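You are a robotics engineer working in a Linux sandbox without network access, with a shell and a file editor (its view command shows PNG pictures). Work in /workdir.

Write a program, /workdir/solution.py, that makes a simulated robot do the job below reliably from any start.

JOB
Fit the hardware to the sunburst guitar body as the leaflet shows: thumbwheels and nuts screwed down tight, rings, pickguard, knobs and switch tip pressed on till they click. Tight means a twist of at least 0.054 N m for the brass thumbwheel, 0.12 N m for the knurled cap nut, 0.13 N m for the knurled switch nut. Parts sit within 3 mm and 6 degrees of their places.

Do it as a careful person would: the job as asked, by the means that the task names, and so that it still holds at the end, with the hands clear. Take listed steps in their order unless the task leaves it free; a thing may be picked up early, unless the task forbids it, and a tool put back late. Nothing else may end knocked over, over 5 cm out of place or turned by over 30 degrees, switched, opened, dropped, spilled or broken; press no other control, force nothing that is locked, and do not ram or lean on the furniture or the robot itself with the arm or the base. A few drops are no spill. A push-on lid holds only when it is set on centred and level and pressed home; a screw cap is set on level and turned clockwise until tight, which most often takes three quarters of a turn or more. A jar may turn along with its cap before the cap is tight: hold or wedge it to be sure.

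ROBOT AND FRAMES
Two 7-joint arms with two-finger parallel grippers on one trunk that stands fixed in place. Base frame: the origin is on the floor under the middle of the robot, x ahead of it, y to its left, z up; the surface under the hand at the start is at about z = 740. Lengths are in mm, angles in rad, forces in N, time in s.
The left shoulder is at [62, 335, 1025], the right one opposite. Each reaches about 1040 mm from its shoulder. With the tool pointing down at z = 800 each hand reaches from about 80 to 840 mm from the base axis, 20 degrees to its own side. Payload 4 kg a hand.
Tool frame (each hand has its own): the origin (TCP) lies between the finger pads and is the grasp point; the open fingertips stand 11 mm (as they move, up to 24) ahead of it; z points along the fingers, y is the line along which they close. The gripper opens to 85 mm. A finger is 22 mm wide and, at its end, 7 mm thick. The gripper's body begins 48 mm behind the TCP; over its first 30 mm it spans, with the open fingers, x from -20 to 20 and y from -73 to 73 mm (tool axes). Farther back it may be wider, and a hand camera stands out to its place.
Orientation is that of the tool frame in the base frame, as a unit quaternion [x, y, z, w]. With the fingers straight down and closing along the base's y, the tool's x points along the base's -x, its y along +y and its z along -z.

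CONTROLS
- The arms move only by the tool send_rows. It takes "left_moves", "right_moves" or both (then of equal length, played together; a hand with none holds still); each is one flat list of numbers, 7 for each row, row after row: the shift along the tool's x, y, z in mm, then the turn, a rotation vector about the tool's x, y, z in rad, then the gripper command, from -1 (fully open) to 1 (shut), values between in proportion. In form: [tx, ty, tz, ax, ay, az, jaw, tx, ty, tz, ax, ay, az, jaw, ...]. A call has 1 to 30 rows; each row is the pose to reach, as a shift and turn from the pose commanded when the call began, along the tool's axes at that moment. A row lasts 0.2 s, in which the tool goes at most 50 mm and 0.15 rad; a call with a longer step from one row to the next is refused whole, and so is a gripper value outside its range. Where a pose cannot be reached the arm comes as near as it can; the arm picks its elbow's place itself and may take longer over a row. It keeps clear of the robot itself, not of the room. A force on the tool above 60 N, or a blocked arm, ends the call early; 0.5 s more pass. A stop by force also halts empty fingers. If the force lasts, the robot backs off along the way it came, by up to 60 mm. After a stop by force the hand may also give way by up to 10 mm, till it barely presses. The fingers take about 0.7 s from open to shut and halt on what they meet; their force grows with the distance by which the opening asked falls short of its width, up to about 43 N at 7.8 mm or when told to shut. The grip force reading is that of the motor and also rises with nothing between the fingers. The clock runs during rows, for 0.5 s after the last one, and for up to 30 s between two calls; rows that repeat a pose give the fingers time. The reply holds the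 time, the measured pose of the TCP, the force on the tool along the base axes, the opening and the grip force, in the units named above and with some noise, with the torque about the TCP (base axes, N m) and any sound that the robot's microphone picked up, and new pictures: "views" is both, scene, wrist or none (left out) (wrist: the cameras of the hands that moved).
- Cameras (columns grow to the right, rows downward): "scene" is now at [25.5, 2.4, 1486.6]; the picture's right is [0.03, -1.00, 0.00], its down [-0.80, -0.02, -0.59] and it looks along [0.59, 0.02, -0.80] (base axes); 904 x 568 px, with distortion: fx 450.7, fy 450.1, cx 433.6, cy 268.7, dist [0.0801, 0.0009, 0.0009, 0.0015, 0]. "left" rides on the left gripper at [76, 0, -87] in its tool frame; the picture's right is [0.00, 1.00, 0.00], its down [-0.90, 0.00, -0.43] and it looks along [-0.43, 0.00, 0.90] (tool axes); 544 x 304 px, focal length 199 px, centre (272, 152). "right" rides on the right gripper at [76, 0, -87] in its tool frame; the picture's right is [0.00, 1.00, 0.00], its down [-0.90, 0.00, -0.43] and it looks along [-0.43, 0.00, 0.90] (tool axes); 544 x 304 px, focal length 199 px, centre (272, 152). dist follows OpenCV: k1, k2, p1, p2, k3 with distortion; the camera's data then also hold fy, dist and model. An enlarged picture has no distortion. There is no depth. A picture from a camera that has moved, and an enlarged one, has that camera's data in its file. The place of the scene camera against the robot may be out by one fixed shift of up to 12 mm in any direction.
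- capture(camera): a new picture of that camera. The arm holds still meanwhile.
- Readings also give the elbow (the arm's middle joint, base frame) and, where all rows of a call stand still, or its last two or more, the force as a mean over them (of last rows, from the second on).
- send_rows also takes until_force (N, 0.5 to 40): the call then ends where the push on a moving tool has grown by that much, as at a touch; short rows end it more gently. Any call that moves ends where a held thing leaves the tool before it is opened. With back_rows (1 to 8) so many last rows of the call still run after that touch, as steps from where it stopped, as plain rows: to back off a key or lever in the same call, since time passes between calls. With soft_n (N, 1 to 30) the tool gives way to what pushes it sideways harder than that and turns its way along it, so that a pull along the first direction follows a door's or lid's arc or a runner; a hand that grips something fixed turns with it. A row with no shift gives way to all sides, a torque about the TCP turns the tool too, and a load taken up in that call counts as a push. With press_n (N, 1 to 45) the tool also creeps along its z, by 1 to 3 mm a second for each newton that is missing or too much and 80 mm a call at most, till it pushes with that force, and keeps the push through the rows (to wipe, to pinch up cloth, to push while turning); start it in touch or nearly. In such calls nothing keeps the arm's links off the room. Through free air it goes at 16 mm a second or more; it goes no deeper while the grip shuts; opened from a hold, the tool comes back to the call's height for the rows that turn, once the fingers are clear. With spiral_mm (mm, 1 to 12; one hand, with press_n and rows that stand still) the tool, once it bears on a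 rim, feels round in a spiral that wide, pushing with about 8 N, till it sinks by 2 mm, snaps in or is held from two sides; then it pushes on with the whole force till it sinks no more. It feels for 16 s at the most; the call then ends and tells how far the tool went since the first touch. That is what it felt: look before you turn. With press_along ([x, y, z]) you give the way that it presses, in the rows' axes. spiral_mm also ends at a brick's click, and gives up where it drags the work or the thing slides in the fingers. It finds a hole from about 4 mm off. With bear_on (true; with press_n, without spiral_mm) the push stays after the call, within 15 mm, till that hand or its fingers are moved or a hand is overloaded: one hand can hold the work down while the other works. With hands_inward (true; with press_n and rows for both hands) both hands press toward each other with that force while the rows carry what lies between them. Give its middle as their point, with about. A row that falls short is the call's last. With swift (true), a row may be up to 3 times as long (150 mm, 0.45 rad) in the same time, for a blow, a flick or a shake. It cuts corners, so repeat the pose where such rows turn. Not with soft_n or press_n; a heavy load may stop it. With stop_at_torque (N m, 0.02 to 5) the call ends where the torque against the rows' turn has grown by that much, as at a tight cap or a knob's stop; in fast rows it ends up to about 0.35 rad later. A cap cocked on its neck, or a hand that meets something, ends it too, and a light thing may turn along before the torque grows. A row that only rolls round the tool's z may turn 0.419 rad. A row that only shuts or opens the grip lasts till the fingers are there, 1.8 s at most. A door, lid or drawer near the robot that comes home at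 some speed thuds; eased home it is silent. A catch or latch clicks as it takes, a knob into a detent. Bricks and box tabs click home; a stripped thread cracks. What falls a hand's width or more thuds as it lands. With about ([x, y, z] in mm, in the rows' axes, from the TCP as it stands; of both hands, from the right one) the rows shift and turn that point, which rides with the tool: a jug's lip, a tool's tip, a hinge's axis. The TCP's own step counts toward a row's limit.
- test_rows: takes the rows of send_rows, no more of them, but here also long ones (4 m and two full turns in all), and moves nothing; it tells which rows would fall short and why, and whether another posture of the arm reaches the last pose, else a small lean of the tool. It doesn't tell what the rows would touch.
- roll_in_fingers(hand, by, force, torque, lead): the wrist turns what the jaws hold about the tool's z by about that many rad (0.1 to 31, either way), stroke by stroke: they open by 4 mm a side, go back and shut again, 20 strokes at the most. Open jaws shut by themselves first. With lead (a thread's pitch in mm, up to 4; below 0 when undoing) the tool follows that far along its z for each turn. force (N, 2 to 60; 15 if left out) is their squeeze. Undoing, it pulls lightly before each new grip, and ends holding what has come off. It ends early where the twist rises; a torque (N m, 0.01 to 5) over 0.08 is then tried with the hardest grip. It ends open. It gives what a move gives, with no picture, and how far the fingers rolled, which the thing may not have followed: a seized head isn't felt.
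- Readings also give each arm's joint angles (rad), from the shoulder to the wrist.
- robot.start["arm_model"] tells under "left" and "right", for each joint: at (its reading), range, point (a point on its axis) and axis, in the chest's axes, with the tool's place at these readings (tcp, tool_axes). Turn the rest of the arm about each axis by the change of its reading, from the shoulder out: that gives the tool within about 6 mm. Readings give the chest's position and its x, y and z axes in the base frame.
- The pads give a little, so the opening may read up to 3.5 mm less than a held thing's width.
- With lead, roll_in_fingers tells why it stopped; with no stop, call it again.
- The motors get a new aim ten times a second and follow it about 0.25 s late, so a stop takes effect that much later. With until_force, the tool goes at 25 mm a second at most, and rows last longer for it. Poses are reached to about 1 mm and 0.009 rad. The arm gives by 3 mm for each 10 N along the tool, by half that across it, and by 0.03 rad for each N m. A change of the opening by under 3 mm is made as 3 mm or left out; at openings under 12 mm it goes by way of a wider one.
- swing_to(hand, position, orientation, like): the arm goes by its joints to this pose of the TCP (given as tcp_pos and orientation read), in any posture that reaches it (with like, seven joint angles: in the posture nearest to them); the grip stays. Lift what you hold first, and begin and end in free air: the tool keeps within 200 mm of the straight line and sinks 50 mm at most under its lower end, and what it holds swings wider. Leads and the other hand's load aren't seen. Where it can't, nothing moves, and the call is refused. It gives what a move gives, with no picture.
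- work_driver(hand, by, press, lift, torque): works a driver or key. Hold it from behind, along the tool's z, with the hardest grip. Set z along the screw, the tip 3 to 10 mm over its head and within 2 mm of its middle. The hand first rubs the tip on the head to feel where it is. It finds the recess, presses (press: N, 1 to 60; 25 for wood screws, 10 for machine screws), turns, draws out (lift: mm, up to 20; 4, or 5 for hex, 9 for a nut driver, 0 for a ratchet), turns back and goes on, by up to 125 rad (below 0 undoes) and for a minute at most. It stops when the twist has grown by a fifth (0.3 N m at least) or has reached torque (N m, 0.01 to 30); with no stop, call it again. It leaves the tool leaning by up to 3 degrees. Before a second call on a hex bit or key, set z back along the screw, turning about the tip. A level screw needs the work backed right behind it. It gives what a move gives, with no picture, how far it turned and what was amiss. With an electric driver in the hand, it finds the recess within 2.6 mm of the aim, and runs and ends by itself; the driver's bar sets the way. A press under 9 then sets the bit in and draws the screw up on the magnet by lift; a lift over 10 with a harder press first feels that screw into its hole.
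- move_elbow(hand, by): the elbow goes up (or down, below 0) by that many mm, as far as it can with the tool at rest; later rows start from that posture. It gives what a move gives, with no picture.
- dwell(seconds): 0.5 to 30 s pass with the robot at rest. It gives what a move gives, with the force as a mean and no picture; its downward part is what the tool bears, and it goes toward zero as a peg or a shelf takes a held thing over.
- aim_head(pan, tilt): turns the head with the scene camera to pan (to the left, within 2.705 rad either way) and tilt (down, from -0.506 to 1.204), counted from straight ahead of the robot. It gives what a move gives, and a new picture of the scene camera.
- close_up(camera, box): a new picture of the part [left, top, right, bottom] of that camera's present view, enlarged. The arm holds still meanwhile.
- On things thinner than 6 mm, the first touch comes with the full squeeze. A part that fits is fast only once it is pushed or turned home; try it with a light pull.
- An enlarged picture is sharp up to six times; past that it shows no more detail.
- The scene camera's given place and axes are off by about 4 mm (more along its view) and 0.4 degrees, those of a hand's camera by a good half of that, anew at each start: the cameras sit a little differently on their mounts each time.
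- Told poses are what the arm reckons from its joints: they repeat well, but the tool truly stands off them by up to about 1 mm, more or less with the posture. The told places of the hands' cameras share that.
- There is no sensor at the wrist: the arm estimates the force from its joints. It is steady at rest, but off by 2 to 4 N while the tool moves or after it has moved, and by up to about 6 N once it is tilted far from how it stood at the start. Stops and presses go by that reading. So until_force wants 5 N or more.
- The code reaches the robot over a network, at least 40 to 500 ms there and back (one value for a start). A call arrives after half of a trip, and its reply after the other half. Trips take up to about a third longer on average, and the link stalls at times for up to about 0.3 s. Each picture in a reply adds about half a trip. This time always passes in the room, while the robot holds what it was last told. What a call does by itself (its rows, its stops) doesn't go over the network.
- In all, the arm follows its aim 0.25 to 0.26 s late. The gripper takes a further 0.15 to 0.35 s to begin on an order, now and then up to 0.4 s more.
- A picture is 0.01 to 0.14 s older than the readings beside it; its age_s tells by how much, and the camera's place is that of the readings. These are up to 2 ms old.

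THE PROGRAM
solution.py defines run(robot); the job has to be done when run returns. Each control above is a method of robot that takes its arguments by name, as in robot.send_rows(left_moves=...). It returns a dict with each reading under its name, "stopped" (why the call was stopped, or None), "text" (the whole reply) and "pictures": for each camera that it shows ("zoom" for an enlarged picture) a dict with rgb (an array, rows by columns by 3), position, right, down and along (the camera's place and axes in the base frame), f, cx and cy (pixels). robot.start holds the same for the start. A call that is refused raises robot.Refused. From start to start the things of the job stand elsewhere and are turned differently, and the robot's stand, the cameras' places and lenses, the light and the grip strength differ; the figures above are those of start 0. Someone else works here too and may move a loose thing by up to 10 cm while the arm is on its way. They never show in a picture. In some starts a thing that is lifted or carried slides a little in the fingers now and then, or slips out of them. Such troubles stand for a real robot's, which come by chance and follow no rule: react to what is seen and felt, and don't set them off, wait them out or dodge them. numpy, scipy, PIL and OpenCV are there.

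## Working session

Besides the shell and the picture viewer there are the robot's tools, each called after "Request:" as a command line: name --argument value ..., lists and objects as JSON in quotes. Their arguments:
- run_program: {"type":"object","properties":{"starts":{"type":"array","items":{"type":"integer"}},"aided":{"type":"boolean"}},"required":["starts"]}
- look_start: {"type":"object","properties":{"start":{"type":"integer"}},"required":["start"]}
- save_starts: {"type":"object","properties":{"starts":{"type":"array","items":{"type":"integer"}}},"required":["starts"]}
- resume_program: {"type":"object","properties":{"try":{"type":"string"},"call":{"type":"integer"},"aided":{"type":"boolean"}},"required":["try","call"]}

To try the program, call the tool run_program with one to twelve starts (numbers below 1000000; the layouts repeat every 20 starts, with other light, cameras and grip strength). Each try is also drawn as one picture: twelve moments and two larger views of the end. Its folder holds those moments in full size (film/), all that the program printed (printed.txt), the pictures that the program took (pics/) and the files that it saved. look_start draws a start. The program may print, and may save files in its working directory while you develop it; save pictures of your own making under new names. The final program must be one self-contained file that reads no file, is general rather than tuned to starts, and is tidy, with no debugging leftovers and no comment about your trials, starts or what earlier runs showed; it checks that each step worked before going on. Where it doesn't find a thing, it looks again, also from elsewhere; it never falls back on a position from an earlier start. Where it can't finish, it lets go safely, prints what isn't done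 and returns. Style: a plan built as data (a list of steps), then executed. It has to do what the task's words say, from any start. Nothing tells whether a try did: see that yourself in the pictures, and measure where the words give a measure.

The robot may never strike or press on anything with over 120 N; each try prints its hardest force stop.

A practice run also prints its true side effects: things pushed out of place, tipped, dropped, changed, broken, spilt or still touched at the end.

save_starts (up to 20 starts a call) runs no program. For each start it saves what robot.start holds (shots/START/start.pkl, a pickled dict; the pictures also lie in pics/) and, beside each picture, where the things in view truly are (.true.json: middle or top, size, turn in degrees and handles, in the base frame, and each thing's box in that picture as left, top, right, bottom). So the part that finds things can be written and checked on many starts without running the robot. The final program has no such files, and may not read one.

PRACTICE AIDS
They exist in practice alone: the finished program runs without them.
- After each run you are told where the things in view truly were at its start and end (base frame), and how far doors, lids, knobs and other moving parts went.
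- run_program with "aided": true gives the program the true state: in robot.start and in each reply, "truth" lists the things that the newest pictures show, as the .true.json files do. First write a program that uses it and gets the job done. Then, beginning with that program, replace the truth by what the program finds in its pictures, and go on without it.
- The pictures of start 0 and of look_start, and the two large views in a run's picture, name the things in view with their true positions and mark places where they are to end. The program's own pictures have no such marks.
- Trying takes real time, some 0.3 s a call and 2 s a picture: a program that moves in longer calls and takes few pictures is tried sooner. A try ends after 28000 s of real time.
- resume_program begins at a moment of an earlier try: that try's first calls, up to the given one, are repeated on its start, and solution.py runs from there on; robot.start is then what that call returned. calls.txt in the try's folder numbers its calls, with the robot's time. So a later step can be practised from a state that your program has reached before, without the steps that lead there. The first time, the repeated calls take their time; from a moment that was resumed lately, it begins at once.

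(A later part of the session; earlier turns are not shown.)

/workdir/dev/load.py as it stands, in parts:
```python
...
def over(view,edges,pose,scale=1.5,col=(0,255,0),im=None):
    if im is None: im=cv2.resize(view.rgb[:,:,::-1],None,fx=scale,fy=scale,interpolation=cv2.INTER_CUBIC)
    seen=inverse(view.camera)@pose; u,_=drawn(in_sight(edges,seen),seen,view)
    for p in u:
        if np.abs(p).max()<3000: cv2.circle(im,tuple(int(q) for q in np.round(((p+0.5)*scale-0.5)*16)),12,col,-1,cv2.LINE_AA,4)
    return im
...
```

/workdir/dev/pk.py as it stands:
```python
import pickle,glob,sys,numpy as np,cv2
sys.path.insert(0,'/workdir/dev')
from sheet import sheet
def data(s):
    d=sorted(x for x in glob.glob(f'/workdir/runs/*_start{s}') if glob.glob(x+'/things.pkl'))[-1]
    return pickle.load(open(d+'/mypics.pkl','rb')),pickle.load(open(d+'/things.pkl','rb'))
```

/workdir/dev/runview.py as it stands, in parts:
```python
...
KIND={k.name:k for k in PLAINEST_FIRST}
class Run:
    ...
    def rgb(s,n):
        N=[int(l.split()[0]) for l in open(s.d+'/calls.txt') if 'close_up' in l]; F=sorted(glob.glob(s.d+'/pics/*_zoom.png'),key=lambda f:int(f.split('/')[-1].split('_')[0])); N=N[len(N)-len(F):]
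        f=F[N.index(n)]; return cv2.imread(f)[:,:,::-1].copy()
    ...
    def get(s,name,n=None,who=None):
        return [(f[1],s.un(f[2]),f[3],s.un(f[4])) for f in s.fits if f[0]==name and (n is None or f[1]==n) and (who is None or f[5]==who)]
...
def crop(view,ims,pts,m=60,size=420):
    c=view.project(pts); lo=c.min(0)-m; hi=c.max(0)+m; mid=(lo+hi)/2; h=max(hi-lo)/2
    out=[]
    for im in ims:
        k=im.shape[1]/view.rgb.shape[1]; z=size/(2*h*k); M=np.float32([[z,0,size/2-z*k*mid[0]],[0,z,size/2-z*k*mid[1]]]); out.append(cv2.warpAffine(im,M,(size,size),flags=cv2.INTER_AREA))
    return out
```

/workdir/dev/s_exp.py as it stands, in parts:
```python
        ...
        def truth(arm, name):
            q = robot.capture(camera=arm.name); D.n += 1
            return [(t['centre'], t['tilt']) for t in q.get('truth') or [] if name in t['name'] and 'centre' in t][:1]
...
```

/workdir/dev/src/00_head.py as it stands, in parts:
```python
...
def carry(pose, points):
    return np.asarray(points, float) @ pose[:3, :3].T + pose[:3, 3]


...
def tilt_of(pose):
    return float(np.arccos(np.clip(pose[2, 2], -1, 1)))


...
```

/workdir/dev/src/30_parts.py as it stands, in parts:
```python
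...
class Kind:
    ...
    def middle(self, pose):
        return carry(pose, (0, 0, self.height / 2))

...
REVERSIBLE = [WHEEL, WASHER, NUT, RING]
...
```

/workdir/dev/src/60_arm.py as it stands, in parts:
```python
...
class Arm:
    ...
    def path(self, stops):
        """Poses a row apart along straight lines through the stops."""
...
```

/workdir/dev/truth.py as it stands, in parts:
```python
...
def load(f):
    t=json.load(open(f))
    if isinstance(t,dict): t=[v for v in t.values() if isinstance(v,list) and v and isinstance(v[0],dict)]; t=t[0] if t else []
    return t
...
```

```bash
cd /workdir/dev; cat tail.py; cat mk_drop.py; cat s_drop.py; cat s_exp.py; cat step.sh; cat t_plan.py; cat runview.py; cat ed.py; cat mk_setup.py; cat s_none.py; ls /workdir /workdir/runs 2>/dev/null
```

```text
# ======================================================================== DEV ONLY
import os, pickle, sys, time, traceback
np.set_printoptions(precision=2, suppress=True, linewidth=220)
class D: watch = False; n = 0; log = None; job = None; fits = []; truth = {}; t0 = time.time()
def log(*a):
    D.log.write('[%d %.0fs] ' % (D.n, D.job.link.state['t'] if D.job else 0) + ' '.join(('%.2f' % x if isinstance(x, (float, np.floating)) else str(x)) for x in a) + '\n'); D.log.flush()
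def brief(p): return '%s t%.0f' % (p[:3, 3].round(1), np.degrees(tilt_of(p)))
_call = Link.call
def call(self, control, **a):
    D.n += 1; r = _call(self, control, **a)
    for p in (r.get('pictures') or {}).values(): p['n'] = D.n
    for t in r.get('truth') or []:
        if 'centre' in t: D.truth.setdefault(D.n, []).append(t)
    h = next((k[:-6] for k in a if k.endswith('_moves')), None)
    odd = [l[:150] for l in r['text'].split('\n') if l.startswith(('heard', 'stopped')) or 'reach' in l or 'spiral' in l or 'touch' in l]
    opts = {k: v for k, v in a.items() if not k.endswith('_moves')}
    if h and D.watch and len(a[h + '_moves']) == 28 * 7 and not opts:
        q = getattr(self.robot, 'capture')(camera=h); D.n += 1; tcp = np.array(r[h + '_tcp_pos'])
        T = [t for t in q.get('truth') or [] if 'centre' in t and t['size'][1] < 22 and np.hypot(*(tcp - t['centre'])[:2]) < 8]
        log('    stroke', tcp, [(t['centre'], t['yaw']) for t in T][:1])
    odd = [l.replace('stopped in row', 'stop').replace('(right hand)', '').replace('(left hand)', '').replace('tool went since the first touch', '').replace('out of reach, approached as far as the arm can', 'OOR')[:(130 if 'reach' in l else 60)] for l in odd]
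    if h and (odd or set(opts) - {'until_force'} or opts.get('until_force') == 7 or opts.get('until_force', 0) > 20): log('   ', h[0], '%s%s' % ((list(opts)[0][:5], list(opts.values())[0]) if opts else ('', '')), np.array(r[h + '_tcp_pos']), 'F', r[h + '_ft_force'], 'w', r[h + '_gripper_width'], 'el', round(r[h + '_elbow'][2]), odd or '')
    return r
Link.call = call
_vinit = View.__init__
def vinit(self, picture, *a, **k): _vinit(self, picture, *a, **k); self.n = picture.get('n', 0)
View.__init__ = vinit
def vsave(v): return dict(n=v.n, f=v.f, centre=v.centre, told=v.told, camera=v.camera)
def wrapfit(name, show):
    f = globals()[name]
    def g(*a, **k):
        t = time.time(); r = f(*a, **k)
        sv = lambda x: vsave(x) if isinstance(x, View) else x.name if isinstance(x, Kind) else [sv(y) for y in x] if isinstance(x, (list, tuple)) else None if callable(x) else x
        D.fits.append((name, D.n, sv(a), k, sv(r), sys._getframe(1).f_code.co_name)); pickle.dump((D.fits, D.truth), open('fits.pkl', 'wb'))
        s = show(a, r)
        if s: log('  ', name, s, '%.0fs' % (time.time() - t))
        return r
    globals()[name] = g
_search = search
def search(*a, **k):
    who = sys._getframe(1).f_code.co_name; r = _search(*a, **k)
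    if who in ('pick', 'sight_seat', 'inspect', 'find_body', 'follow_body'):
        D.fits.append(('search', D.n, [a[0].astype('f4'), [vsave(v) for v in a[1]], a[2]], k, r, who))
        g = a[2][len(a[2]) // 2 if who == 'follow_body' else 0]; log('  ', who, 'shift', (r[0] - g)[:3, 3], 'turn', np.degrees(turn_of(inverse(g) @ r[0])).round(1), 'sup', r[1])
    return r
wrapfit('locate', lambda a, r: '%s %s off %s sup %.2f' % (a[0].name, brief(r[0]), (a[0].middle(r[0]) - a[2]).round(0), r[1]))
wrapfit('refit_held', lambda a, r: 'd %s turn %s sup %.2f' % ((inverse(a[2]) @ r[0])[:3, 3], np.degrees(turn_of(inverse(a[2]) @ r[0])).round(1), r[1]))
wrapfit('calibrate', lambda a, r: 'mount %s %s body %s %.1f sup %.2f' % (r[0][:3, 3], (1e3 * turn_of(r[0])).round(0), r[1][:3, 3], 1e3 * turn_of(r[1])[2], r[2]))
wrapfit('spot_parts', lambda a, r: ' '.join('%s%s' % (p.kind.name.replace('switch ', '')[:5], p.pose[:2, 3].round().astype(int)) for p in r))
_plan = Job.plan_move
def plan_move(self, part, seat):
    t = time.time(); g, d = _plan(self, part, seat); tl = lambda p: np.degrees(tilt_of(p @ POINT_DOWN))
    log('   plan', 'direct' if d is None else 'RELAY ' + brief(g.goal), g.arm.name, 'cost', g.cost, 'w %.0f/%.0f' % (g.width, g.play), 'tips', carry(g.grasp, (0, 0, fingertips(g.width))).round(1), 'pitch %.0f pick tilt %.0f' % (tl(g.grasp), tl(g.pick)), '%.0fs' % (time.time() - t)); return g, d
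Job.plan_move = plan_move
_tinit = Trouble.__init__
def tinit(self, *a): _tinit(self, *a); log('!! TROUBLE', str(a[0])[:200])
Trouble.__init__ = tinit
_carry_out = Job.carry_out
def carry_out(self, step):
    log('STEP', step.kind.name, step.spot, 'real %.0f' % (time.time() - D.t0))
    pickle.dump(dict(n=D.n, bench=self.bench, body=self.body, bis=self.bench_in_scene, mounts=[a.mount for a in self.arms], loose=[(k.name, p) for k, p in self.loose]), open('state%02d.pkl' % len(self.fitted), 'wb'))
    _carry_out(self, step)
Job.carry_out = carry_out
_jinit = Job.__init__
def jinit(self, robot, plan): _jinit(self, robot, plan); D.job = self
Job.__init__ = jinit
_run = run
def run(robot):
    D.log = open('log.txt', 'w')
    try:
        DEV_SETUP(robot); _run(robot); log('END left', len(D.job.todo), 'real %.0f' % (time.time() - D.t0))
    except Exception:
        log(traceback.format_exc()); print(traceback.format_exc()[-400:])
    pickle.dump((D.fits, D.truth), open('fits.pkl', 'wb'))
# usage: mk_drop.py "0:0,1,2 3:6,7" -> s_drop.py ; each start only places those steps, the first carry of each is dropped
import sys,pickle
tab={}
for item in sys.argv[1].split():
    s,steps=item.split(':')
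    st=pickle.load(open(f'/workdir/shots/{s}/start.pkl','rb'))
    tab[tuple(round(v) for v in st['left_tcp_pos'])]=[int(x) for x in steps.split(',') if x]
open('/workdir/dev/s_drop.py','w').write('''def DEV_SETUP(robot):
    global PATIENCE
    PATIENCE = 420
    tab = %r
    first = min(tab.items(), key=lambda kv: np.linalg.norm(np.subtract(kv[0], robot.start['left_tcp_pos'])))[1]
    PLAN[:] = [PLAN[i] for i in first] + [s for i, s in enumerate(PLAN) if i not in first]
    rng = np.random.default_rng(int(abs(robot.start['left_tcp_pos'][0]) * 10) + %s); D.drop = None; D.armed = False; D.count = 0
    go, pick, play = Job.carry_out, Job.pick, Arm.play
    def limited(self, step):
        if D.count >= len(first) or self.link.state['t'] > 1150: raise Trouble('dev limit')
        D.count += 1; D.armed = True; t = self.link.state['t']
        try: go(self, step); log('RESULT ok', step.kind.name, round(self.link.state['t'] - t))
        except Trouble: log('RESULT FAILED', step.kind.name); self.recover()
    def picked(self, *a):
        pick(self, *a)
        if D.armed: D.drop, D.armed = self.link.state['t'] + rng.uniform(1, 11), False
    def dropping(self, poses, **o):
        t = self.link.state['t']
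        if self.load and D.drop is not None and t + 0.2 * len(poses) + 0.5 > D.drop:
            k = int(np.clip((D.drop - t) / 0.2, 0, len(poses) - 3)); w = self.load.width; self.load = D.drop = None
            self.send([(*s[:3, 3], *turn_of(s), 0 if i < k else w + 10) for i, s in enumerate(inverse(self.pose) @ np.array(poses))])
            raise Trouble('DEV drop near %%s' %% carry(inverse(D.job.bench), poses[min(k + 3, len(poses) - 1)][:3, 3]).round())
        return play(self, poses, **o)
    Job.carry_out, Job.pick, Arm.play = limited, picked, dropping
    Job.inspect = lambda self, step: self.body @ step.seat(step.home)
    PLAN[:] = [s._replace(finish=None) if s.finish is Job.screw else s for s in PLAN]
    Job.press = lambda *a: True
    PLAN[:] = [s._replace(finish=None) for s in PLAN]
''' % (tab, sys.argv[2] if len(sys.argv)>2 else 0))
def DEV_SETUP(robot):
    global PATIENCE
    PATIENCE = 420
    tab = {(451, 86, 1036): [6, 7, 14, 8], (542, 31, 1073): [0, 14, 2, 11], (438, 140, 1084): [3, 14, 4, 10], (376, 12, 1102): [6, 14, 8, 15], (450, 97, 1040): [3, 14, 12, 16], (376, 13, 1047): [2, 14, 5, 10], (450, 91, 1039): [1, 14, 7, 13, 16], (451, 88, 1034): [3, 14, 4, 9], (532, 115, 1023): [0, 14, 6, 11, 15], (458, 37, 995): [6, 14, 8, 10, 16], (374, 35, 1031): [2, 14, 3, 5, 12], (540, 62, 1100): [4, 7, 10, 11, 16]}
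    first = min(tab.items(), key=lambda kv: np.linalg.norm(np.subtract(kv[0], robot.start['left_tcp_pos'])))[1]
    PLAN[:] = [PLAN[i] for i in first] + [s for i, s in enumerate(PLAN) if i not in first]
    rng = np.random.default_rng(int(abs(robot.start['left_tcp_pos'][0]) * 10) + 0); D.drop = None; D.armed = False; D.count = 0
    go, pick, play = Job.carry_out, Job.pick, Arm.play
    def limited(self, step):
        if D.count >= len(first) or self.link.state['t'] > 1150: raise Trouble('dev limit')
        D.count += 1; D.armed = True; t = self.link.state['t']
        try: go(self, step); log('RESULT ok', step.kind.name, round(self.link.state['t'] - t))
        except Trouble: log('RESULT FAILED', step.kind.name); self.recover()
    def picked(self, *a):
        pick(self, *a)
        if D.armed: D.drop, D.armed = self.link.state['t'] + rng.uniform(1, 11), False
    def dropping(self, poses, **o):
        t = self.link.state['t']
        if self.load and D.drop is not None and t + 0.2 * len(poses) + 0.5 > D.drop:
            k = int(np.clip((D.drop - t) / 0.2, 0, len(poses) - 3)); w = self.load.width; self.load = D.drop = None
            self.send([(*s[:3, 3], *turn_of(s), 0 if i < k else w + 10) for i, s in enumerate(inverse(self.pose) @ np.array(poses))])
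            raise Trouble('DEV drop near %s' % carry(inverse(D.job.bench), poses[min(k + 3, len(poses) - 1)][:3, 3]).round())
        return play(self, poses, **o)
    Job.carry_out, Job.pick, Arm.play = limited, picked, dropping
    Job.inspect = lambda self, step: self.body @ step.seat(step.home)
    PLAN[:] = [s._replace(finish=None) if s.finish is Job.screw else s for s in PLAN]
    Job.press = lambda *a: True
    PLAN[:] = [s._replace(finish=None) for s in PLAN]
def DEV_SETUP(robot):
    def exp(self, step):
        def truth(arm, name):
            q = robot.capture(camera=arm.name); D.n += 1
            return [(t['centre'], t['tilt']) for t in q.get('truth') or [] if name in t['name'] and 'centre' in t][:1]
        def trial(kind, name, pose, arm, tips, squeeze, touch=False):
            pose = self.body @ pose
            ts = [pose @ spin(a) @ frame((0, 0, tips)) @ ACROSS @ frame((0, 0, -fingertips(kind.width))) for a in ((0, np.pi) if not kind.round else np.arange(12) * np.pi / 6)]
            tool = min(ts, key=lambda t: abs(arm.roll(t)))
            if gap(arm.pose, tool)[0] > 20:
                self.take_over(arm); arm.jaws(kind.width + 9); self.travel(arm, moved(tool, 40 * UP))
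            arm.line(moved(tool, 12 * UP), 8)
            if touch: arm.line(moved(tool, -touch * UP), 1.2, until_force=6)
            else: arm.line(tool, 2.5)
            z0 = (arm.pose - tool)[2, 3]; f0 = arm.reading('ft_force')[2]
            arm.jaws(max(kind.width - squeeze, 0)); w = arm.reading('gripper_width'); f = arm.reading('finger_force'); at = arm.pose; f1 = arm.reading('ft_force')[2]
            arm.line(moved(at, 10 * UP), 2.5); w2 = arm.reading('gripper_width'); t = truth(arm, name)
            arm.line(moved(at, 0.5 * UP), 2.5); arm.jaws(kind.width + 9); arm.line(moved(at, 12 * UP), 4)
            log('TRIAL', name, 'tips', tips, 'sq', squeeze, 'touch', touch, 'dz', z0, 'Fz', f0, f1, 'w', w, w2, 'f', f, t)
            return w2 > kind.width - 2.8 and bool(t) and t[0][0][2] > pose[2, 3] + 6
        def level(part, z): return frame((*part.pose[:2, 3], z), (0, 0, 0 if part.kind.round else np.arctan2(part.pose[1, 0], part.pose[0, 0])))
        L, R = self.arms
        for kind, name, arm, series in ((GUARD, 'guard', L, [(-1, 99), (0.5, 4), (1.2, 4), (1.9, 4), (0.5, 99), (1.2, 99)]), (WASHER, 'washer', R, [(-4, 99), (-1.3, 4), (-0.5, 4), (0.2, 4)])):
            part = self.find(kind)[0]; log('FOUND', part.pose[:3, 3])
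            for tips, sq in series:
                if not trial(kind, name, level(part, 15.5), arm, tips, sq): break
            arm.rise(50)
            if kind is GUARD: self.loose.append(part)
        self.loose.append(part)
        part, sup = self.find(WASHER)
        seat = frame((90, -300, 8))
        spot = next(stages(WASHER, self.arms, self.body, self.reliefs()[0]))
        g = best_grip(WASHER, part.pose, moved(spot, 6 * UP), [R], self.body, self.reliefs())
        g = g._replace(pick=g.pick @ frame((0, 0, 1.5)), grasp=g.grasp @ frame((0, 0, 1.5)))
        self.pick(part, sup, g); self.lay_down(R, g.goal)
        for touch, sq in ((4, 4), (4, 2.5), (4, 99), (2, 4), (1, 4), (8, 4)):
            part = self.find(WASHER)[0]; log('FOUND', part.pose[:3, 3]); self.loose.append(part)
            trial(WASHER, 'washer', level(part, spot[2, 3]), R, 0, sq, touch); R.rise(50)
        raise Trouble('dev limit')
    Job.carry_out = exp
#!/bin/bash
# step.sh run pattern [n]: log lines of the step
awk -v p="$2" '/ STEP /{on=($0 ~ p)} on' /workdir/runs/$1/log.txt | head -${3:-14} | cut -c1-${4:-165}
from load import *
from truth import things
import time
KN={'chrome pickup':PICKUP,'saddle bridge':BRIDGE,'tailpiece bar':TAIL,'switch washer':WASHER,'pickup ring':RING,'black pickguard':GUARD,'brass thumbwheel':WHEEL,'knurled cap nut':CAP,'gold volume knob':GOLD,'black tone knob':BLACK,'knurled switch nut':NUT,'amber switch tip':TIP}
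class Fake:
    def __init__(s,n): s.start=pickle.load(open(f'/workdir/shots/{n}/start.pkl','rb'))
def layout(s):
    T=things(s); w=[t for t in T if t['name']=='switch washer'][0]; body=frame(np.array(w['centre'])-[7,-275,16]); parts=[]
    for t in T:
        k=KN.get(t['name'])
        if not k: continue
        c=carry(inverse(body),t['centre']); tilt=t.get('tilt',0)
        p=frame((c[0],c[1],0),(0,0,np.radians(t['yaw']+(90 if k is GUARD else 0))))
        p[2,3]=max(0,c[2]-k.height/2); p[2,3]=min([0,3,8,15.3,p[2,3]+1.1],key=lambda f:abs(f-p[2,3]))
        parts.append((Part(k,p),tilt))
    return body,parts
def job_for(s):
    j=Job(Fake(s),PLAN); j.bench,parts=layout(s); j.loose=[p for p,_ in parts]; j.boards=[(np.array(b),ON_BOARD,1) for b in BOARDS]; return j,parts
tl=lambda p: np.degrees(tilt_of(p @ POINT_DOWN))
def trial(j,part,step):
    out=[]
    for _ in range(3):
        try: g,d=j.plan_move(part,step.seat(step.let_go))
        except Trouble: return out+['FAIL'],9
        out.append('%s c%.2f w%.0f p%.0f pitch%.0f tilt%.0f z%.1f'%(g.arm.name[0],g.cost,g.width,g.play,tl(g.grasp),tl(g.pick),carry(g.grasp,(0,0,fingertips(g.width)))[2]))
        if d is None: return out,g.cost+len(out)-1
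        part=Part(part.kind,d)
    return out+['LOOP'],9
if __name__=='__main__':
  for s in map(int,sys.argv[1].split(',')):
    j,parts=job_for(s); t0=time.time()
    for step in PLAN:
        c=[(p,t) for p,t in parts if p.kind is step.kind and any(p is q for q in j.loose)]
        if c:
            part,tilt=c[0]; j.loose=[q for q in j.loose if q is not part]
            out,cost=trial(j,part,step)
            if cost>0.75: print(s,step.kind.name,part.pose[:3,3].round(),'tilt',tilt,out)
        j.fitted.append(Part(step.kind,step.seat(step.home)))
    print(s,'done %.0fs'%(time.time()-t0),flush=True)
from load import *
import json
KIND={k.name:k for k in PLAINEST_FIRST}
class Run:
    def __init__(s,name):
        s.d=sorted(glob.glob(f'/workdir/runs/*{name}'))[-1]; s.fits,s.truth=pickle.load(open(s.d+'/fits.pkl','rb'))
    def rgb(s,n):
        N=[int(l.split()[0]) for l in open(s.d+'/calls.txt') if 'close_up' in l]; F=sorted(glob.glob(s.d+'/pics/*_zoom.png'),key=lambda f:int(f.split('/')[-1].split('_')[0])); N=N[len(N)-len(F):]
        f=F[N.index(n)]; return cv2.imread(f)[:,:,::-1].copy()
    def view(s,v):
        V=View.__new__(View); V.__dict__.update(v); V.rgb=s.rgb(v['n']); V.smooth=cv2.GaussianBlur(20*np.sqrt(V.rgb.astype(np.float32)+8),(0,0),0.8); return V
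    def un(s,x):
        if isinstance(x,dict) and 'told' in x: return s.view(x)
        if isinstance(x,str): return KIND.get(x,x)
        if isinstance(x,list): return [s.un(y) for y in x]
        return x
    def get(s,name,n=None,who=None):
        return [(f[1],s.un(f[2]),f[3],s.un(f[4])) for f in s.fits if f[0]==name and (n is None or f[1]==n) and (who is None or f[5]==who)]
    def state(s,i): return pickle.load(open(f'{s.d}/state{i:02d}.pkl','rb'))
def crop(view,ims,pts,m=60,size=420):
    c=view.project(pts); lo=c.min(0)-m; hi=c.max(0)+m; mid=(lo+hi)/2; h=max(hi-lo)/2
    out=[]
    for im in ims:
        k=im.shape[1]/view.rgb.shape[1]; z=size/(2*h*k); M=np.float32([[z,0,size/2-z*k*mid[0]],[0,z,size/2-z*k*mid[1]]]); out.append(cv2.warpAffine(im,M,(size,size),flags=cv2.INTER_AREA))
    return out
import sys
def edit(f,*pairs):
    p='/workdir/dev/src/'+f; s=open(p).read()
    for a,b in zip(pairs[::2],pairs[1::2]):
        assert s.count(a)==1,(f,s.count(a),a[:70]); s=s.replace(a,b)
    open(p,'w').write(s)
def between(f,a,b,new):
    p='/workdir/dev/src/'+f; s=open(p).read(); assert s.count(a)==1,(f,s.count(a),a); i=s.index(a); j=s.index(b,i+1) if b else len(s)
    open(p,'w').write(s[:i]+new+s[j:])
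# usage: mk_setup.py "0:0,1,2 3:6,7" -> s_sub.py ; each start does only those plan steps (others stay known as loose)
import sys,pickle
tab={}
for item in sys.argv[1].split():
    s,steps=item.split(':')
    st=pickle.load(open(f'/workdir/shots/{s}/start.pkl','rb'))
    tab[tuple(round(v) for v in st['left_tcp_pos'])]=[int(x) for x in steps.split(',') if x]
open('/workdir/dev/s_sub.py','w').write('''def DEV_SETUP(robot):
    tab = %r
    first = min(tab.items(), key=lambda kv: np.linalg.norm(np.subtract(kv[0], robot.start['left_tcp_pos'])))[1]
    PLAN[:] = [PLAN[i] for i in first] + [s for i, s in enumerate(PLAN) if i not in first]
    go = Job.carry_out
    def limited(self, step):
        if len(self.fitted) >= len(first): raise Trouble('dev limit')
        go(self, step)
    Job.carry_out = limited
''' % tab)
def DEV_SETUP(robot): pass
/workdir:
dev
pics
runs
shots
solution.py
start0

/workdir/runs:
002_start0
003_start0
004_start0
005_start0
006_start0
007_start0
008_start0
009_start0
010_start0
011_start0
012_start0
013_start1
013_start16
013_start3
013_start4
014_start0
014_start12
014_start3
014_start9
015_start12
016_start0
016_start10
016_start14
016_start16
016_start17
016_start4
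016_start7
016_start9
017_start4
018_start15
018_start4
018_start9
019_start1
019_start11
019_start13
019_start15
019_start17
019_start18
019_start19
019_start2
019_start3
019_start5
019_start6
019_start8
020_start12
020_start3
021_start3
022_start0
022_start10
022_start14
022_start9
023_start11
023_start12
023_start14
023_start15
023_start16
023_start17
023_start18
023_start2
023_start4
023_start6
023_start7
023_start8
```

```bash
cd /workdir/runs; for d in 023_*; do echo "== $d: $(grep -h RESULT $d/log.txt | sed 's/.*RESULT //' | tr '\n' ';')"; done; cat /workdir/dev/load.py /workdir/dev/r.sh; ls 023_start17
```

```text
== 023_start11: ok bridge 53;ok switch washer 408;ok cap nut 154;ok pickup ring 95;
== 023_start12: ok pickup 109;ok switch washer 46;ok pickup ring 103;ok switch nut 50;
== 023_start14: ok pickup 113;ok pickup 117;FAILED switch washer;ok pickup ring 97;
== 023_start15: ok pickup 101;ok switch washer 46;ok pickup ring 107;ok pickguard 354;ok switch tip 52;
== 023_start16: ok bridge 107;FAILED switch washer;ok gold knob 125;ok switch tip 123;
== 023_start17: ok tailpiece 106;FAILED switch washer;ok bridge 85;ok cap nut 134;ok gold knob 154;
== 023_start18: ok thumbwheel 111;ok switch washer 50;ok pickup 50;ok gold knob 103;ok switch tip 152;
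== 023_start2: ok thumbwheel 152;ok switch washer 46;ok pickup 134;ok black knob 44;ok switch nut 124;
== 023_start4: ok thumbwheel 110;ok switch washer 50;ok tailpiece 105;ok black knob 106;
== 023_start6: ok tailpiece 125;FAILED switch washer;ok cap nut 188;ok pickguard 50;
== 023_start7: FAILED bridge;ok switch washer 51;ok cap nut 201;ok pickguard 130;
== 023_start8: ok cap nut 58;ok pickup 48;ok pickguard 158;ok black knob 92;FAILED switch tip;
import glob,sys,os
sys.path.insert(0,'/workdir/dev')
from pk import *
def _src(pats):
    for f in sorted(glob.glob('/workdir/dev/src/*.py')):
        exec(compile(open(f).read(),f,'exec'),globals())
_src(None)
np.set_printoptions(precision=2,suppress=True,linewidth=200)
def mk(p,mount=np.eye(4)): return View(p,p.get('tool'),mount)
def over(view,edges,pose,scale=1.5,col=(0,255,0),im=None):
    if im is None: im=cv2.resize(view.rgb[:,:,::-1],None,fx=scale,fy=scale,interpolation=cv2.INTER_CUBIC)
    seen=inverse(view.camera)@pose; u,_=drawn(in_sight(edges,seen),seen,view)
    for p in u:
        if np.abs(p).max()<3000: cv2.circle(im,tuple(int(q) for q in np.round(((p+0.5)*scale-0.5)*16)),12,col,-1,cv2.LINE_AA,4)
    return im
def ortho(view,pose,z,xr,yr,res):
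    X,Y=np.meshgrid(np.arange(xr[1],xr[0],-res),np.arange(yr[1],yr[0],-res),indexing='ij')
    return view.sample(view.rgb,view.project(carry(pose,np.dstack([X,Y,0*X+z]))))[:,:,::-1].copy()
def grid(im,xr,yr,res,step):
    for x in range(int(np.ceil(xr[0]/step))*step,int(xr[1]),step): r=int(round((xr[1]-x)/res)); cv2.line(im,(0,r),(im.shape[1],r),(0,0,255),1); cv2.putText(im,str(x),(2,r-2),0,.4,(0,255,255))
    for y in range(int(np.ceil(yr[0]/step))*step,int(yr[1]),step): c=int(round((yr[1]-y)/res)); cv2.line(im,(c,0),(c,im.shape[0]),(0,0,255),1); cv2.putText(im,str(y),(c+2,12),0,.4,(0,255,255))
    return im
_data=data
def data(s):
    P,T=_data(s)
    for h in('left','right'):
        L=[p for p in P.values() if p['cam']==h]
        D=[p['position']-carry(p['tool'],CAMERA_AT) for p in L]; m=np.mean(D,0)
        for p,d in zip(L,D): p['tool']=moved(p['tool'],d-m)
    return P,T
#!/bin/bash
cd /workdir/dev; export OMP_NUM_THREADS=1; PYTHONPATH=/workdir/dev:$PYTHONPATH python3 "$@"
calls.txt
film
film.png
fits.pkl
log.txt
pics
printed.txt
solution.py
state00.pkl
state01.pkl
state02.pkl
state03.pkl
```

```bash
cd /workdir/dev; ./step.sh 023_start17 "cap nut" 45 190; echo; ./step.sh 023_start11 "cap nut" 40 190
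```

```text
[352 667s] STEP cap nut (41, 151) real 1108
[360 678s]    locate cap nut [ 733.3 -421.1  748. ] t0 off [ 1. -1.  0.] sup 0.42 3s
[364 685s]    locate cap nut [ 733.5 -421.2  748.1] t0 off [ 2. -1.  0.] sup 0.42 4s
[364 685s]    locate switch washer [ 732.3 -421.3  755.3] t0 off [ 0. -1.  2.] sup 0.11 0s
[364 685s]    locate switch nut [ 733.6 -420.1  748. ] t0 off [ 2.  0. -3.] sup 0.19 1s
[364 685s]    plan direct right cost 0.36 w 16/4 tips [ 0.  -5.   2.1] pitch 0 pick tilt 0 2s
[367 693s]    pick shift [0.41 0.09 0.04] turn [ 0. -0.  0.] sup 0.59
[376 708s]    sight_seat shift [ 0.06 -0.08 -0.15] turn [-0. -0.  0.] sup 0.66
[377 708s]    refit_held d [-0.11  0.41  0.  ] turn [ 0. -0. -0.] sup 0.63 0s
[378 710s] !! TROUBLE DEV drop near [ 37. 147. 114.]
[386 724s]    follow_body shift [-0.18  0.19  0.06] turn [ 0.   0.  -0.1] sup 0.67
[389 728s]    spot_parts cap n[ 86 139] 1s
[393 736s]    locate cap nut [736.3  -4.3 791.2] t77 off [-1. -0.  2.] sup 0.35 3s
[397 745s]    locate cap nut [736.   -8.9 785.1] t0 off [-3.  1.  0.] sup 0.35 10s
[397 745s]    locate switch washer [736.   -9.9 797.1] t0 off [-3. -0.  7.] sup 0.16 0s
[397 745s]    locate switch nut [735.8  -7.4 784.7] t0 off [-3.  3. -3.] sup 0.26 0s
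[397 745s]    plan direct right cost 0.56 w 16/4 tips [0.  0.2 2.9] pitch 6 pick tilt 6 0s
[400 761s]    pick shift [ 0.29 -1.12 -0.02] turn [ 0. -0. -0.] sup 0.43
[409 776s]    sight_seat shift [ 0.27 -0.13  0.84] turn [-0.  0.  0.] sup 0.65
[410 776s]    refit_held d [ 0.04 -0.63 -0.  ] turn [0. 0. 0.] sup 0.32 0s
[415 785s]     r until7 [692.2   0.2 833.3] F [-1.3, 0.3, 2.2] w 15.20 el 1201 ['stop 8 : the force on the tool changed by as much as was ask']
[416 797s]     r press9 [681.7  15.7 824.2] F [0.8, -1.9, 2.3] w 15.20 el 1204 ['the right : [-10.4, 15.3, -9.2]', 'stop 8 : it sank and bears again, or is held from two sides;']
[418 801s] RESULT ok cap nut 134

[184 519s] STEP cap nut (-41, 151) real 1128
[192 529s]    locate cap nut [ 346.2 -481.7  739.9] t0 off [-0.  1. -0.] sup 0.50 1s
[192 529s]    plan direct right cost 0.16 w 16/4 tips [ 0.  -0.   2.1] pitch 0 pick tilt 0 2s
[195 536s]    pick shift [ 0.08 -0.15 -0.02] turn [-0.  0.  0.] sup 0.50
[203 553s] !! TROUBLE DEV drop near [-67. 191. 166.]
[211 567s]    follow_body shift [-0.17  0.12 -0.11] turn [-0.  0. -0.] sup 0.68
[214 572s]    spot_parts cap n[-73 196] 1s
[219 580s]    locate cap nut [384.1 196.5 784.9] t0 off [ 4.  0. -0.] sup 0.51 6s
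[219 580s]    plan direct left cost 0.14 w 16/4 tips [ 0.  -0.   2.1] pitch 0 pick tilt 0 0s
[222 588s]    pick shift [-0.09  0.47  0.1 ] turn [0. 0. 0.] sup 0.61
[230 601s]     l  [459.9 161.1 905.7] F [0.0, 0.7, 0.3] w 0.00 el 1401 ['stop 5 : the held thing left the tool; the commanded pose is']
[230 601s] !! TROUBLE the cap nut slipped from the fingers
[237 612s]    follow_body shift [ 0.08  0.05 -0.01] turn [-0.  0.  0.] sup 0.68
[240 616s]    spot_parts cap n[-17 137] 1s
[245 625s]    locate cap nut [435.4 137.  788. ] t3 off [-1.  0.  3.] sup 0.45 5s
[245 625s]    locate switch washer [433.7 135.9 797. ] t0 off [-3. -1.  7.] sup 0.09 0s
[245 625s]    locate switch nut [436.2 135.1 785.1] t0 off [-0. -2. -3.] sup 0.19 0s
[245 625s]    plan direct right cost 0.11 w 16/4 tips [ 0.  -2.5 -0.1] pitch 0 pick tilt 3 0s
[249 639s]    pick shift [ 0.17 -0.62  0.04] turn [ 0.  0. -0.] sup 0.37
[258 653s]    sight_seat shift [ 0.33 -0.5   1.37] turn [ 0.  0. -0.] sup 0.60
[259 653s]    refit_held d [0.26 4.33 2.24] turn [12.2  0.   0. ] sup 0.51 0s
[264 661s]     r until7 [411.8 151.3 834.9] F [1.3, -0.3, 1.1] w 15.20 el 1228 ['stop 5 : the force on the tool changed by as much as was ask']
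[265 669s]     r press9 [404.1 152.4 814.5] F [-1.1, -1.3, 1.5] w 15.20 el 1223 ['the right : [-7.5, 1.2, -19.9]', 'stop 8 : it sank and bears again, or is held from two sides;']
[267 673s] RESULT ok cap nut 154
```

```bash
cd /workdir/dev; cat > /tmp/v1.py <<'E'
from runview import *
rows=[]
for run,ns in (('023_start17',[393,397]),('023_start11',[245])):
    R=Run(run)
    for n in ns:
        for (_,a,k,r) in R.get('locate',n)[:1]:
            kind,views=a[0],a[1]; pose=r[0]
            ims=[]
            for v in views:
                ims+=crop(v,[v.rgb[:,:,::-1].copy(),over(v,kind.edges,pose)],carry(pose,kind.shell),40,230)
            while len(ims)<8: ims.append(0*ims[0])
            rows.append(np.hstack(ims))
    print([ (n,[(t['centre'],t.get('tilt')) for t in T if 'cap' in t['name']]) for n,T in R.truth.items() if n in (393,397,245)])
cv2.imwrite('/tmp/a.png',np.vstack(rows))
E
./r.sh /tmp/v1.py
```

```text
[(245, [([826.0, -451.0, 754.0], 0), ([734.0, -421.0, 754.0], 0)]), (393, [([826.0, -451.0, 754.0], 0), ([736.0, -10.0, 793.0], 90)]), (397, [([826.0, -451.0, 754.0], 0), ([736.0, -10.0, 793.0], 90)])]
[(245, [([435.0, 137.0, 791.0], 180), ([684.0, -329.0, 746.0], 0)])]
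```

View /tmp/a.png

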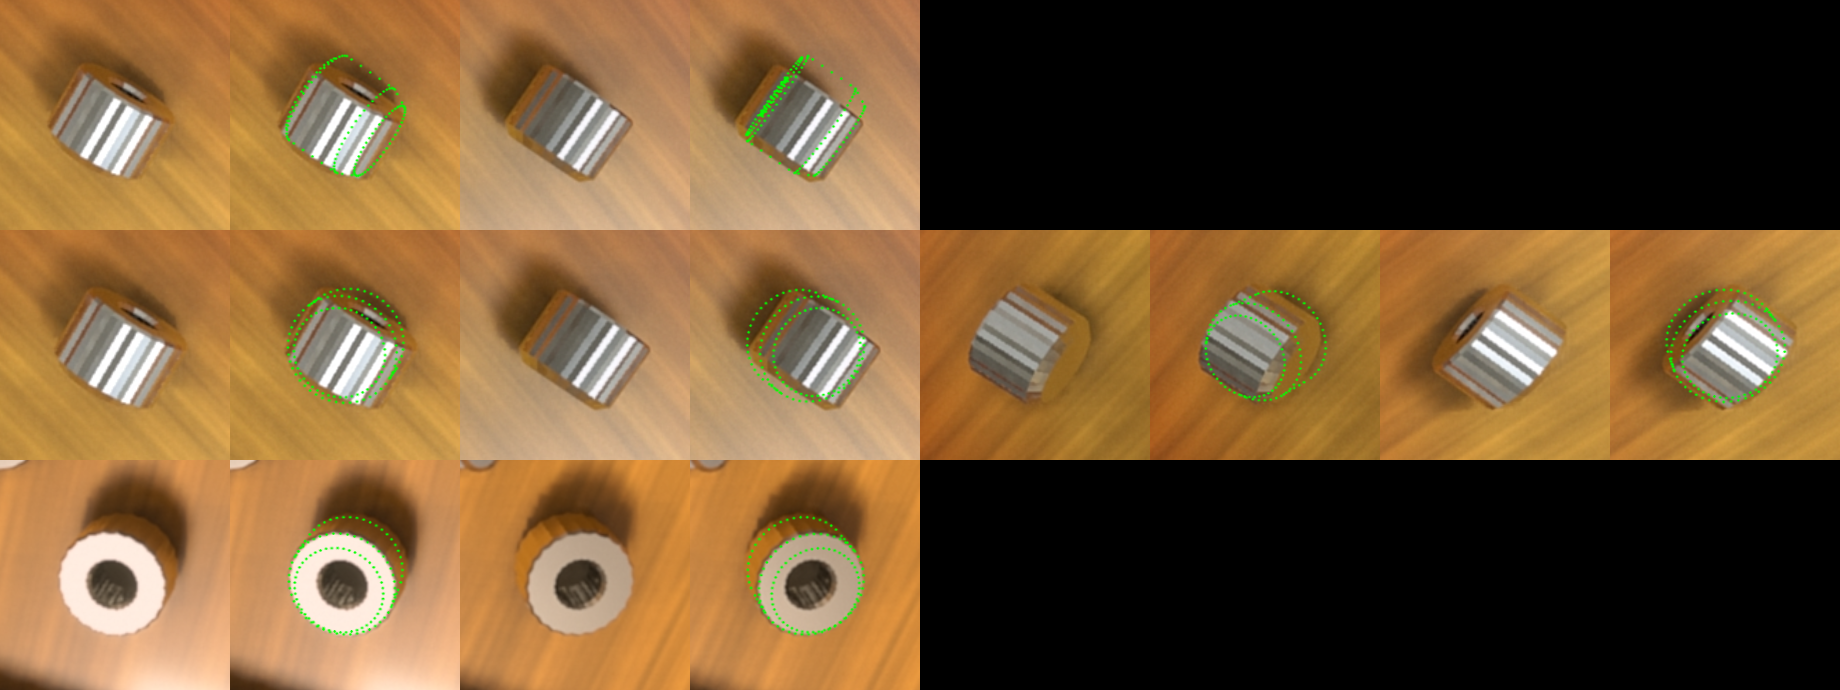

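```bash
cd /workdir/dev; cat mk_locset.py t_loc.py; python3 - <<'E'
import pickle,glob
for d in sorted(glob.glob('/workdir/runs/023_*'))[:1]:
    F,T=pickle.load(open(d+'/fits.pkl','rb'))
    n=sorted(T)[20]; print(T[n][:2])
    f=[f for f in F if f[0]=='locate'][0]; print(f[1],f[2][0],f[2][2:],f[3])
E
```

```text
# collects all locate calls with the truth -> /workdir/dev/locset.pkl (index only)
from runview import *
NAME={'thumbwheel':'thumbwheel','tailpiece':'tailpiece','bridge':'bridge','cap nut':'cap nut','pickup':'chrome pickup','pickup ring':'pickup ring','pickguard':'pickguard','black knob':'black tone','gold knob':'gold vol','switch washer':'washer','switch nut':'switch nut','switch tip':'tip'}
out=[]
for d in sorted(glob.glob('/workdir/runs/0[1-9][0-9]_start*')):
    name=d.split('/')[-1]
    if int(name[:3])<14 or not os.path.exists(d+'/fits.pkl'): continue
    try: R=Run(name)
    except Exception as e: continue
    seen=set()
    for i,f in enumerate(R.fits):
        if f[0]!='locate' or len(f[2])!=6: continue
        kind,views,place,heading,floors,upset=f[2]; n=f[1]
        if (n in seen): continue
        seen.add(n)
        T=[t for v in views for t in R.truth.get(v['n'],[]) if NAME[kind] in t['name']]
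        T=[t for t in T if np.hypot(*(np.array(t['centre'])-place)[:2])<45]
        t=min(T,key=lambda t:np.hypot(*(np.array(t['centre'])-place)[:2])) if T else None
        pose,sup=f[4]; K=KIND[kind]
        err=np.linalg.norm(K.middle(np.array(pose))-t['centre']) if t else None
        out.append(dict(run=name,n=n,i=i,kind=kind,upset=upset,truth=t,sup=sup,err=err,tilt=np.degrees(tilt_of(np.array(pose)))))
pickle.dump(out,open('/workdir/dev/locset.pkl','wb'))
print(len(out))
for k in NAME:
    L=[o for o in out if o['kind']==k]
    good=[o for o in L if o['err'] is not None and o['err']<4 and abs(o['tilt']-o['truth']['tilt'])<12]
    bad=[o for o in L if o['err'] is not None and o not in good]; none=[o for o in L if o['err'] is None]
    print(k,len(L),'good',len(good),np.percentile([o['sup'] for o in good] or [0],[0,10,50]).round(2),'bad',[(o['run'][1:].replace('_start','/'),o['n'],round(o['sup'],2)) for o in bad][:7],len(bad),'none',np.sort([o['sup'] for o in none]).round(2)[-8:],len(none))
# re-runs locate on saved views; usage t_loc.py part nparts [kind]
from runview import *
import time
S=pickle.load(open('locset.pkl','rb')); part,n=int(sys.argv[1]),int(sys.argv[2])
rng=np.random.default_rng(0); pick=[]
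for k in KIND:
    for ok in (True,False):
        L=[o for o in S if o['kind']==k and o['ok']==ok]; L.sort(key=lambda o:o['s'][1]*(1 if ok else -1))
        u={}; 
        for o in L: u.setdefault((o['run'],o['truth'] and tuple(o['truth']['centre']),round(o['tilt']/10) if k=='switch tip' else 0),o)
        pick+=list(u.values())[:9 if ok else 6]
pick+=[o for o in S if o['run']=='019_start1' and o['n'] in (776,834)]
for o in pick[part::n]:
    R=Run(o['run']); f=R.fits[o['i']]; a=R.un(f[2]); K=a[0]; t0=time.time()
    p,s=locate(*a[:5],min(a[5],1),lambda p:True); t=o['truth']
    e=np.linalg.norm(K.middle(p)-t['centre']) if t else -1
    print('%-13s %d %s %4d old %.2f err %4.1f t%3.0f | new %.2f err %4.1f t%3.0f true t%s %.0fs'%(K.name,o['ok'],o['run'].replace('_start','/'),o['n'],o['s'][1],o['err'] or -1,o['tilt'],s,e,np.degrees(tilt_of(p)),t and t['tilt'],time.time()-t0),flush=True)
[{'name': 'chrome pickup', 'centre': [299.0, 487.0, 757.0], 'size': [38.0, 70.0, 24.0], 'yaw': 64.0, 'tilt': 10, 'foot_top_z': [740.0, 775.0]}, {'name': 'chrome pickup', 'centre': [370.0, 373.0, 760.0], 'size': [38.0, 70.0, 24.0], 'yaw': 5.0, 'tilt': 0, 'foot_top_z': [748.0, 772.0]}]
28 bridge [array([ 462.90003922, -447.0607266 ,  746.6       ]), np.float64(1.833655588923867), array([740.], dtype=float32), 1, None] {}
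```

```bash
cd /workdir/dev; cat > mk_locset.py <<'E'
# collects all locate calls with the truth -> /workdir/dev/locset.pkl (index only)
from runview import *
NAME={'thumbwheel':'thumbwheel','tailpiece':'tailpiece','bridge':'bridge','cap nut':'cap nut','pickup':'chrome pickup','pickup ring':'pickup ring','pickguard':'pickguard','black knob':'black tone','gold knob':'gold vol','switch washer':'washer','switch nut':'switch nut','switch tip':'tip'}
out=[]
for d in sorted(glob.glob('/workdir/runs/0[1-9][0-9]_start*')):
    name=d.split('/')[-1]
    if int(name[:3])<int(sys.argv[1]) or not os.path.exists(d+'/fits.pkl'): continue
    try: R=Run(name)
    except Exception as e: continue
    seen=set()
    for i,f in enumerate(R.fits):
        if f[0]!='locate' or len(f[2])<6: continue
        kind,views,place,heading,floors,upset=f[2][:6]; n=f[1]
        if (n in seen): continue
        seen.add(n)
        T=[t for v in views for t in R.truth.get(v['n'],[]) if NAME[kind] in t['name']]
        T=[t for t in T if np.hypot(*(np.array(t['centre'])-place)[:2])<30]
        t=min(T,key=lambda t:np.hypot(*(np.array(t['centre'])-place)[:2])) if T else None
        pose,sup=f[4]; K=KIND[kind]
        err=np.linalg.norm(K.middle(np.array(pose))-t['centre']) if t else None
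        tilt=np.degrees(tilt_of(np.array(pose)))
        tt=t and (min(t['tilt'],180-t['tilt']) if K in REVERSIBLE else t['tilt'])
        out.append(dict(run=name,n=n,i=i,kind=kind,upset=upset,truth=t,sup=sup,err=err,tilt=tilt,ok=bool(t and err<3 and abs(tilt-tt)<12)))
pickle.dump(out,open('/workdir/dev/locset.pkl','wb'))
print(len(out))
for k in NAME:
    L=[o for o in out if o['kind']==k]
    good=[o for o in L if o['ok']]
    bad=[o for o in L if o['err'] is not None and not o['ok']]; none=[o for o in L if o['err'] is None]
    print(k,len(L),'good',len(good),np.percentile([o['sup'] for o in good] or [0],[0,10,50]).round(2),'tilted',sum(o['tilt']>20 for o in good),'bad',[(o['run'][1:].replace('_start','/'),o['n'],round(o['sup'],2),round(o['tilt']),o['truth']['tilt']) for o in bad][:9],len(bad),'none',np.sort([o['sup'] for o in none]).round(2)[-8:],len(none))
E
./r.sh mk_locset.py 20
```

```text
589
thumbwheel 15 good 15 [0.53 0.55 0.67] tilted 0 bad [] 0 none [] 0
tailpiece 10 good 10 [0.49 0.54 0.62] tilted 0 bad [] 0 none [] 0
bridge 21 good 15 [0.5  0.5  0.67] tilted 5 bad [('23/7', 54, np.float64(0.3), 0, 90), ('23/7', 87, np.float64(0.41), 35, 90), ('23/7', 118, np.float64(0.36), 18, 90), ('23/7', 148, np.float64(0.33), 25, 90)] 4 none [0.03 0.05] 2
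cap nut 28 good 21 [0.35 0.42 0.51] tilted 1 bad [('23/11', 245, np.float64(0.45), 3, 180), ('23/17', 393, np.float64(0.35), 77, 90), ('23/17', 397, np.float64(0.35), 0, 90)] 3 none [0.09 0.09 0.23 0.27] 4
pickup 292 good 89 [0. 0. 0.] tilted 1 bad [('22/14', 379, np.float64(0.31), 0, 12), ('22/14', 383, np.float64(0.3), 0, 12), ('22/14', 485, np.float64(0.34), 0, 12), ('22/14', 489, np.float64(0.3), 0, 12), ('22/14', 592, np.float64(0.0), 0, 12), ('22/14', 596, np.float64(0.3), 0, 12), ('22/14', 698, np.float64(0.29), 0, 12), ('22/14', 702, np.float64(0.29), 0, 12), ('22/14', 805, np.float64(0.32), 0, 12)] 33 none [0.24 0.24 0.24 0.25 0.25 0.25 0.26 0.26] 170
pickup ring 16 good 16 [0.59 0.7  0.74] tilted 0 bad [] 0 none [] 0
pickguard 24 good 2 [0.69 0.7  0.74] tilted 0 bad [('20/12', 26, 0.8, 0, 0), ('20/3', 26, 0.76, 0, 0), ('22/0', 491, np.float64(0.68), 0, 0), ('22/10', 509, np.float64(0.68), 0, 0), ('22/9', 549, np.float64(0.68), 0, 0), ('22/9', 570, np.float64(0.73), 0, 0), ('23/15', 227, np.float64(0.67), 0, 0), ('23/15', 250, np.float64(0.64), 6, 6), ('23/6', 342, np.float64(0.77), 0, 0)] 12 none [0.18 0.18 0.2  0.22 0.24 0.26 0.31 0.32] 10
black knob 8 good 8 [0.43 0.54 0.61] tilted 1 bad [] 0 none [] 0
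gold knob 17 good 13 [0.49 0.51 0.6 ] tilted 3 bad [] 0 none [0.09 0.09 0.1  0.2 ] 4
switch washer 115 good 83 [0.45 0.51 0.7 ] tilted 0 bad [] 0 none [0.29 0.29 0.29 0.29 0.33 0.36 0.38 0.48] 32
switch nut 6 good 6 [0.57 0.59 0.62] tilted 0 bad [] 0 none [] 0
switch tip 37 good 0 [0. 0. 0.] tilted 0 bad [] 0 none [0.52 0.53 0.54 0.56 0.57 0.67 0.77 0.79] 37
```

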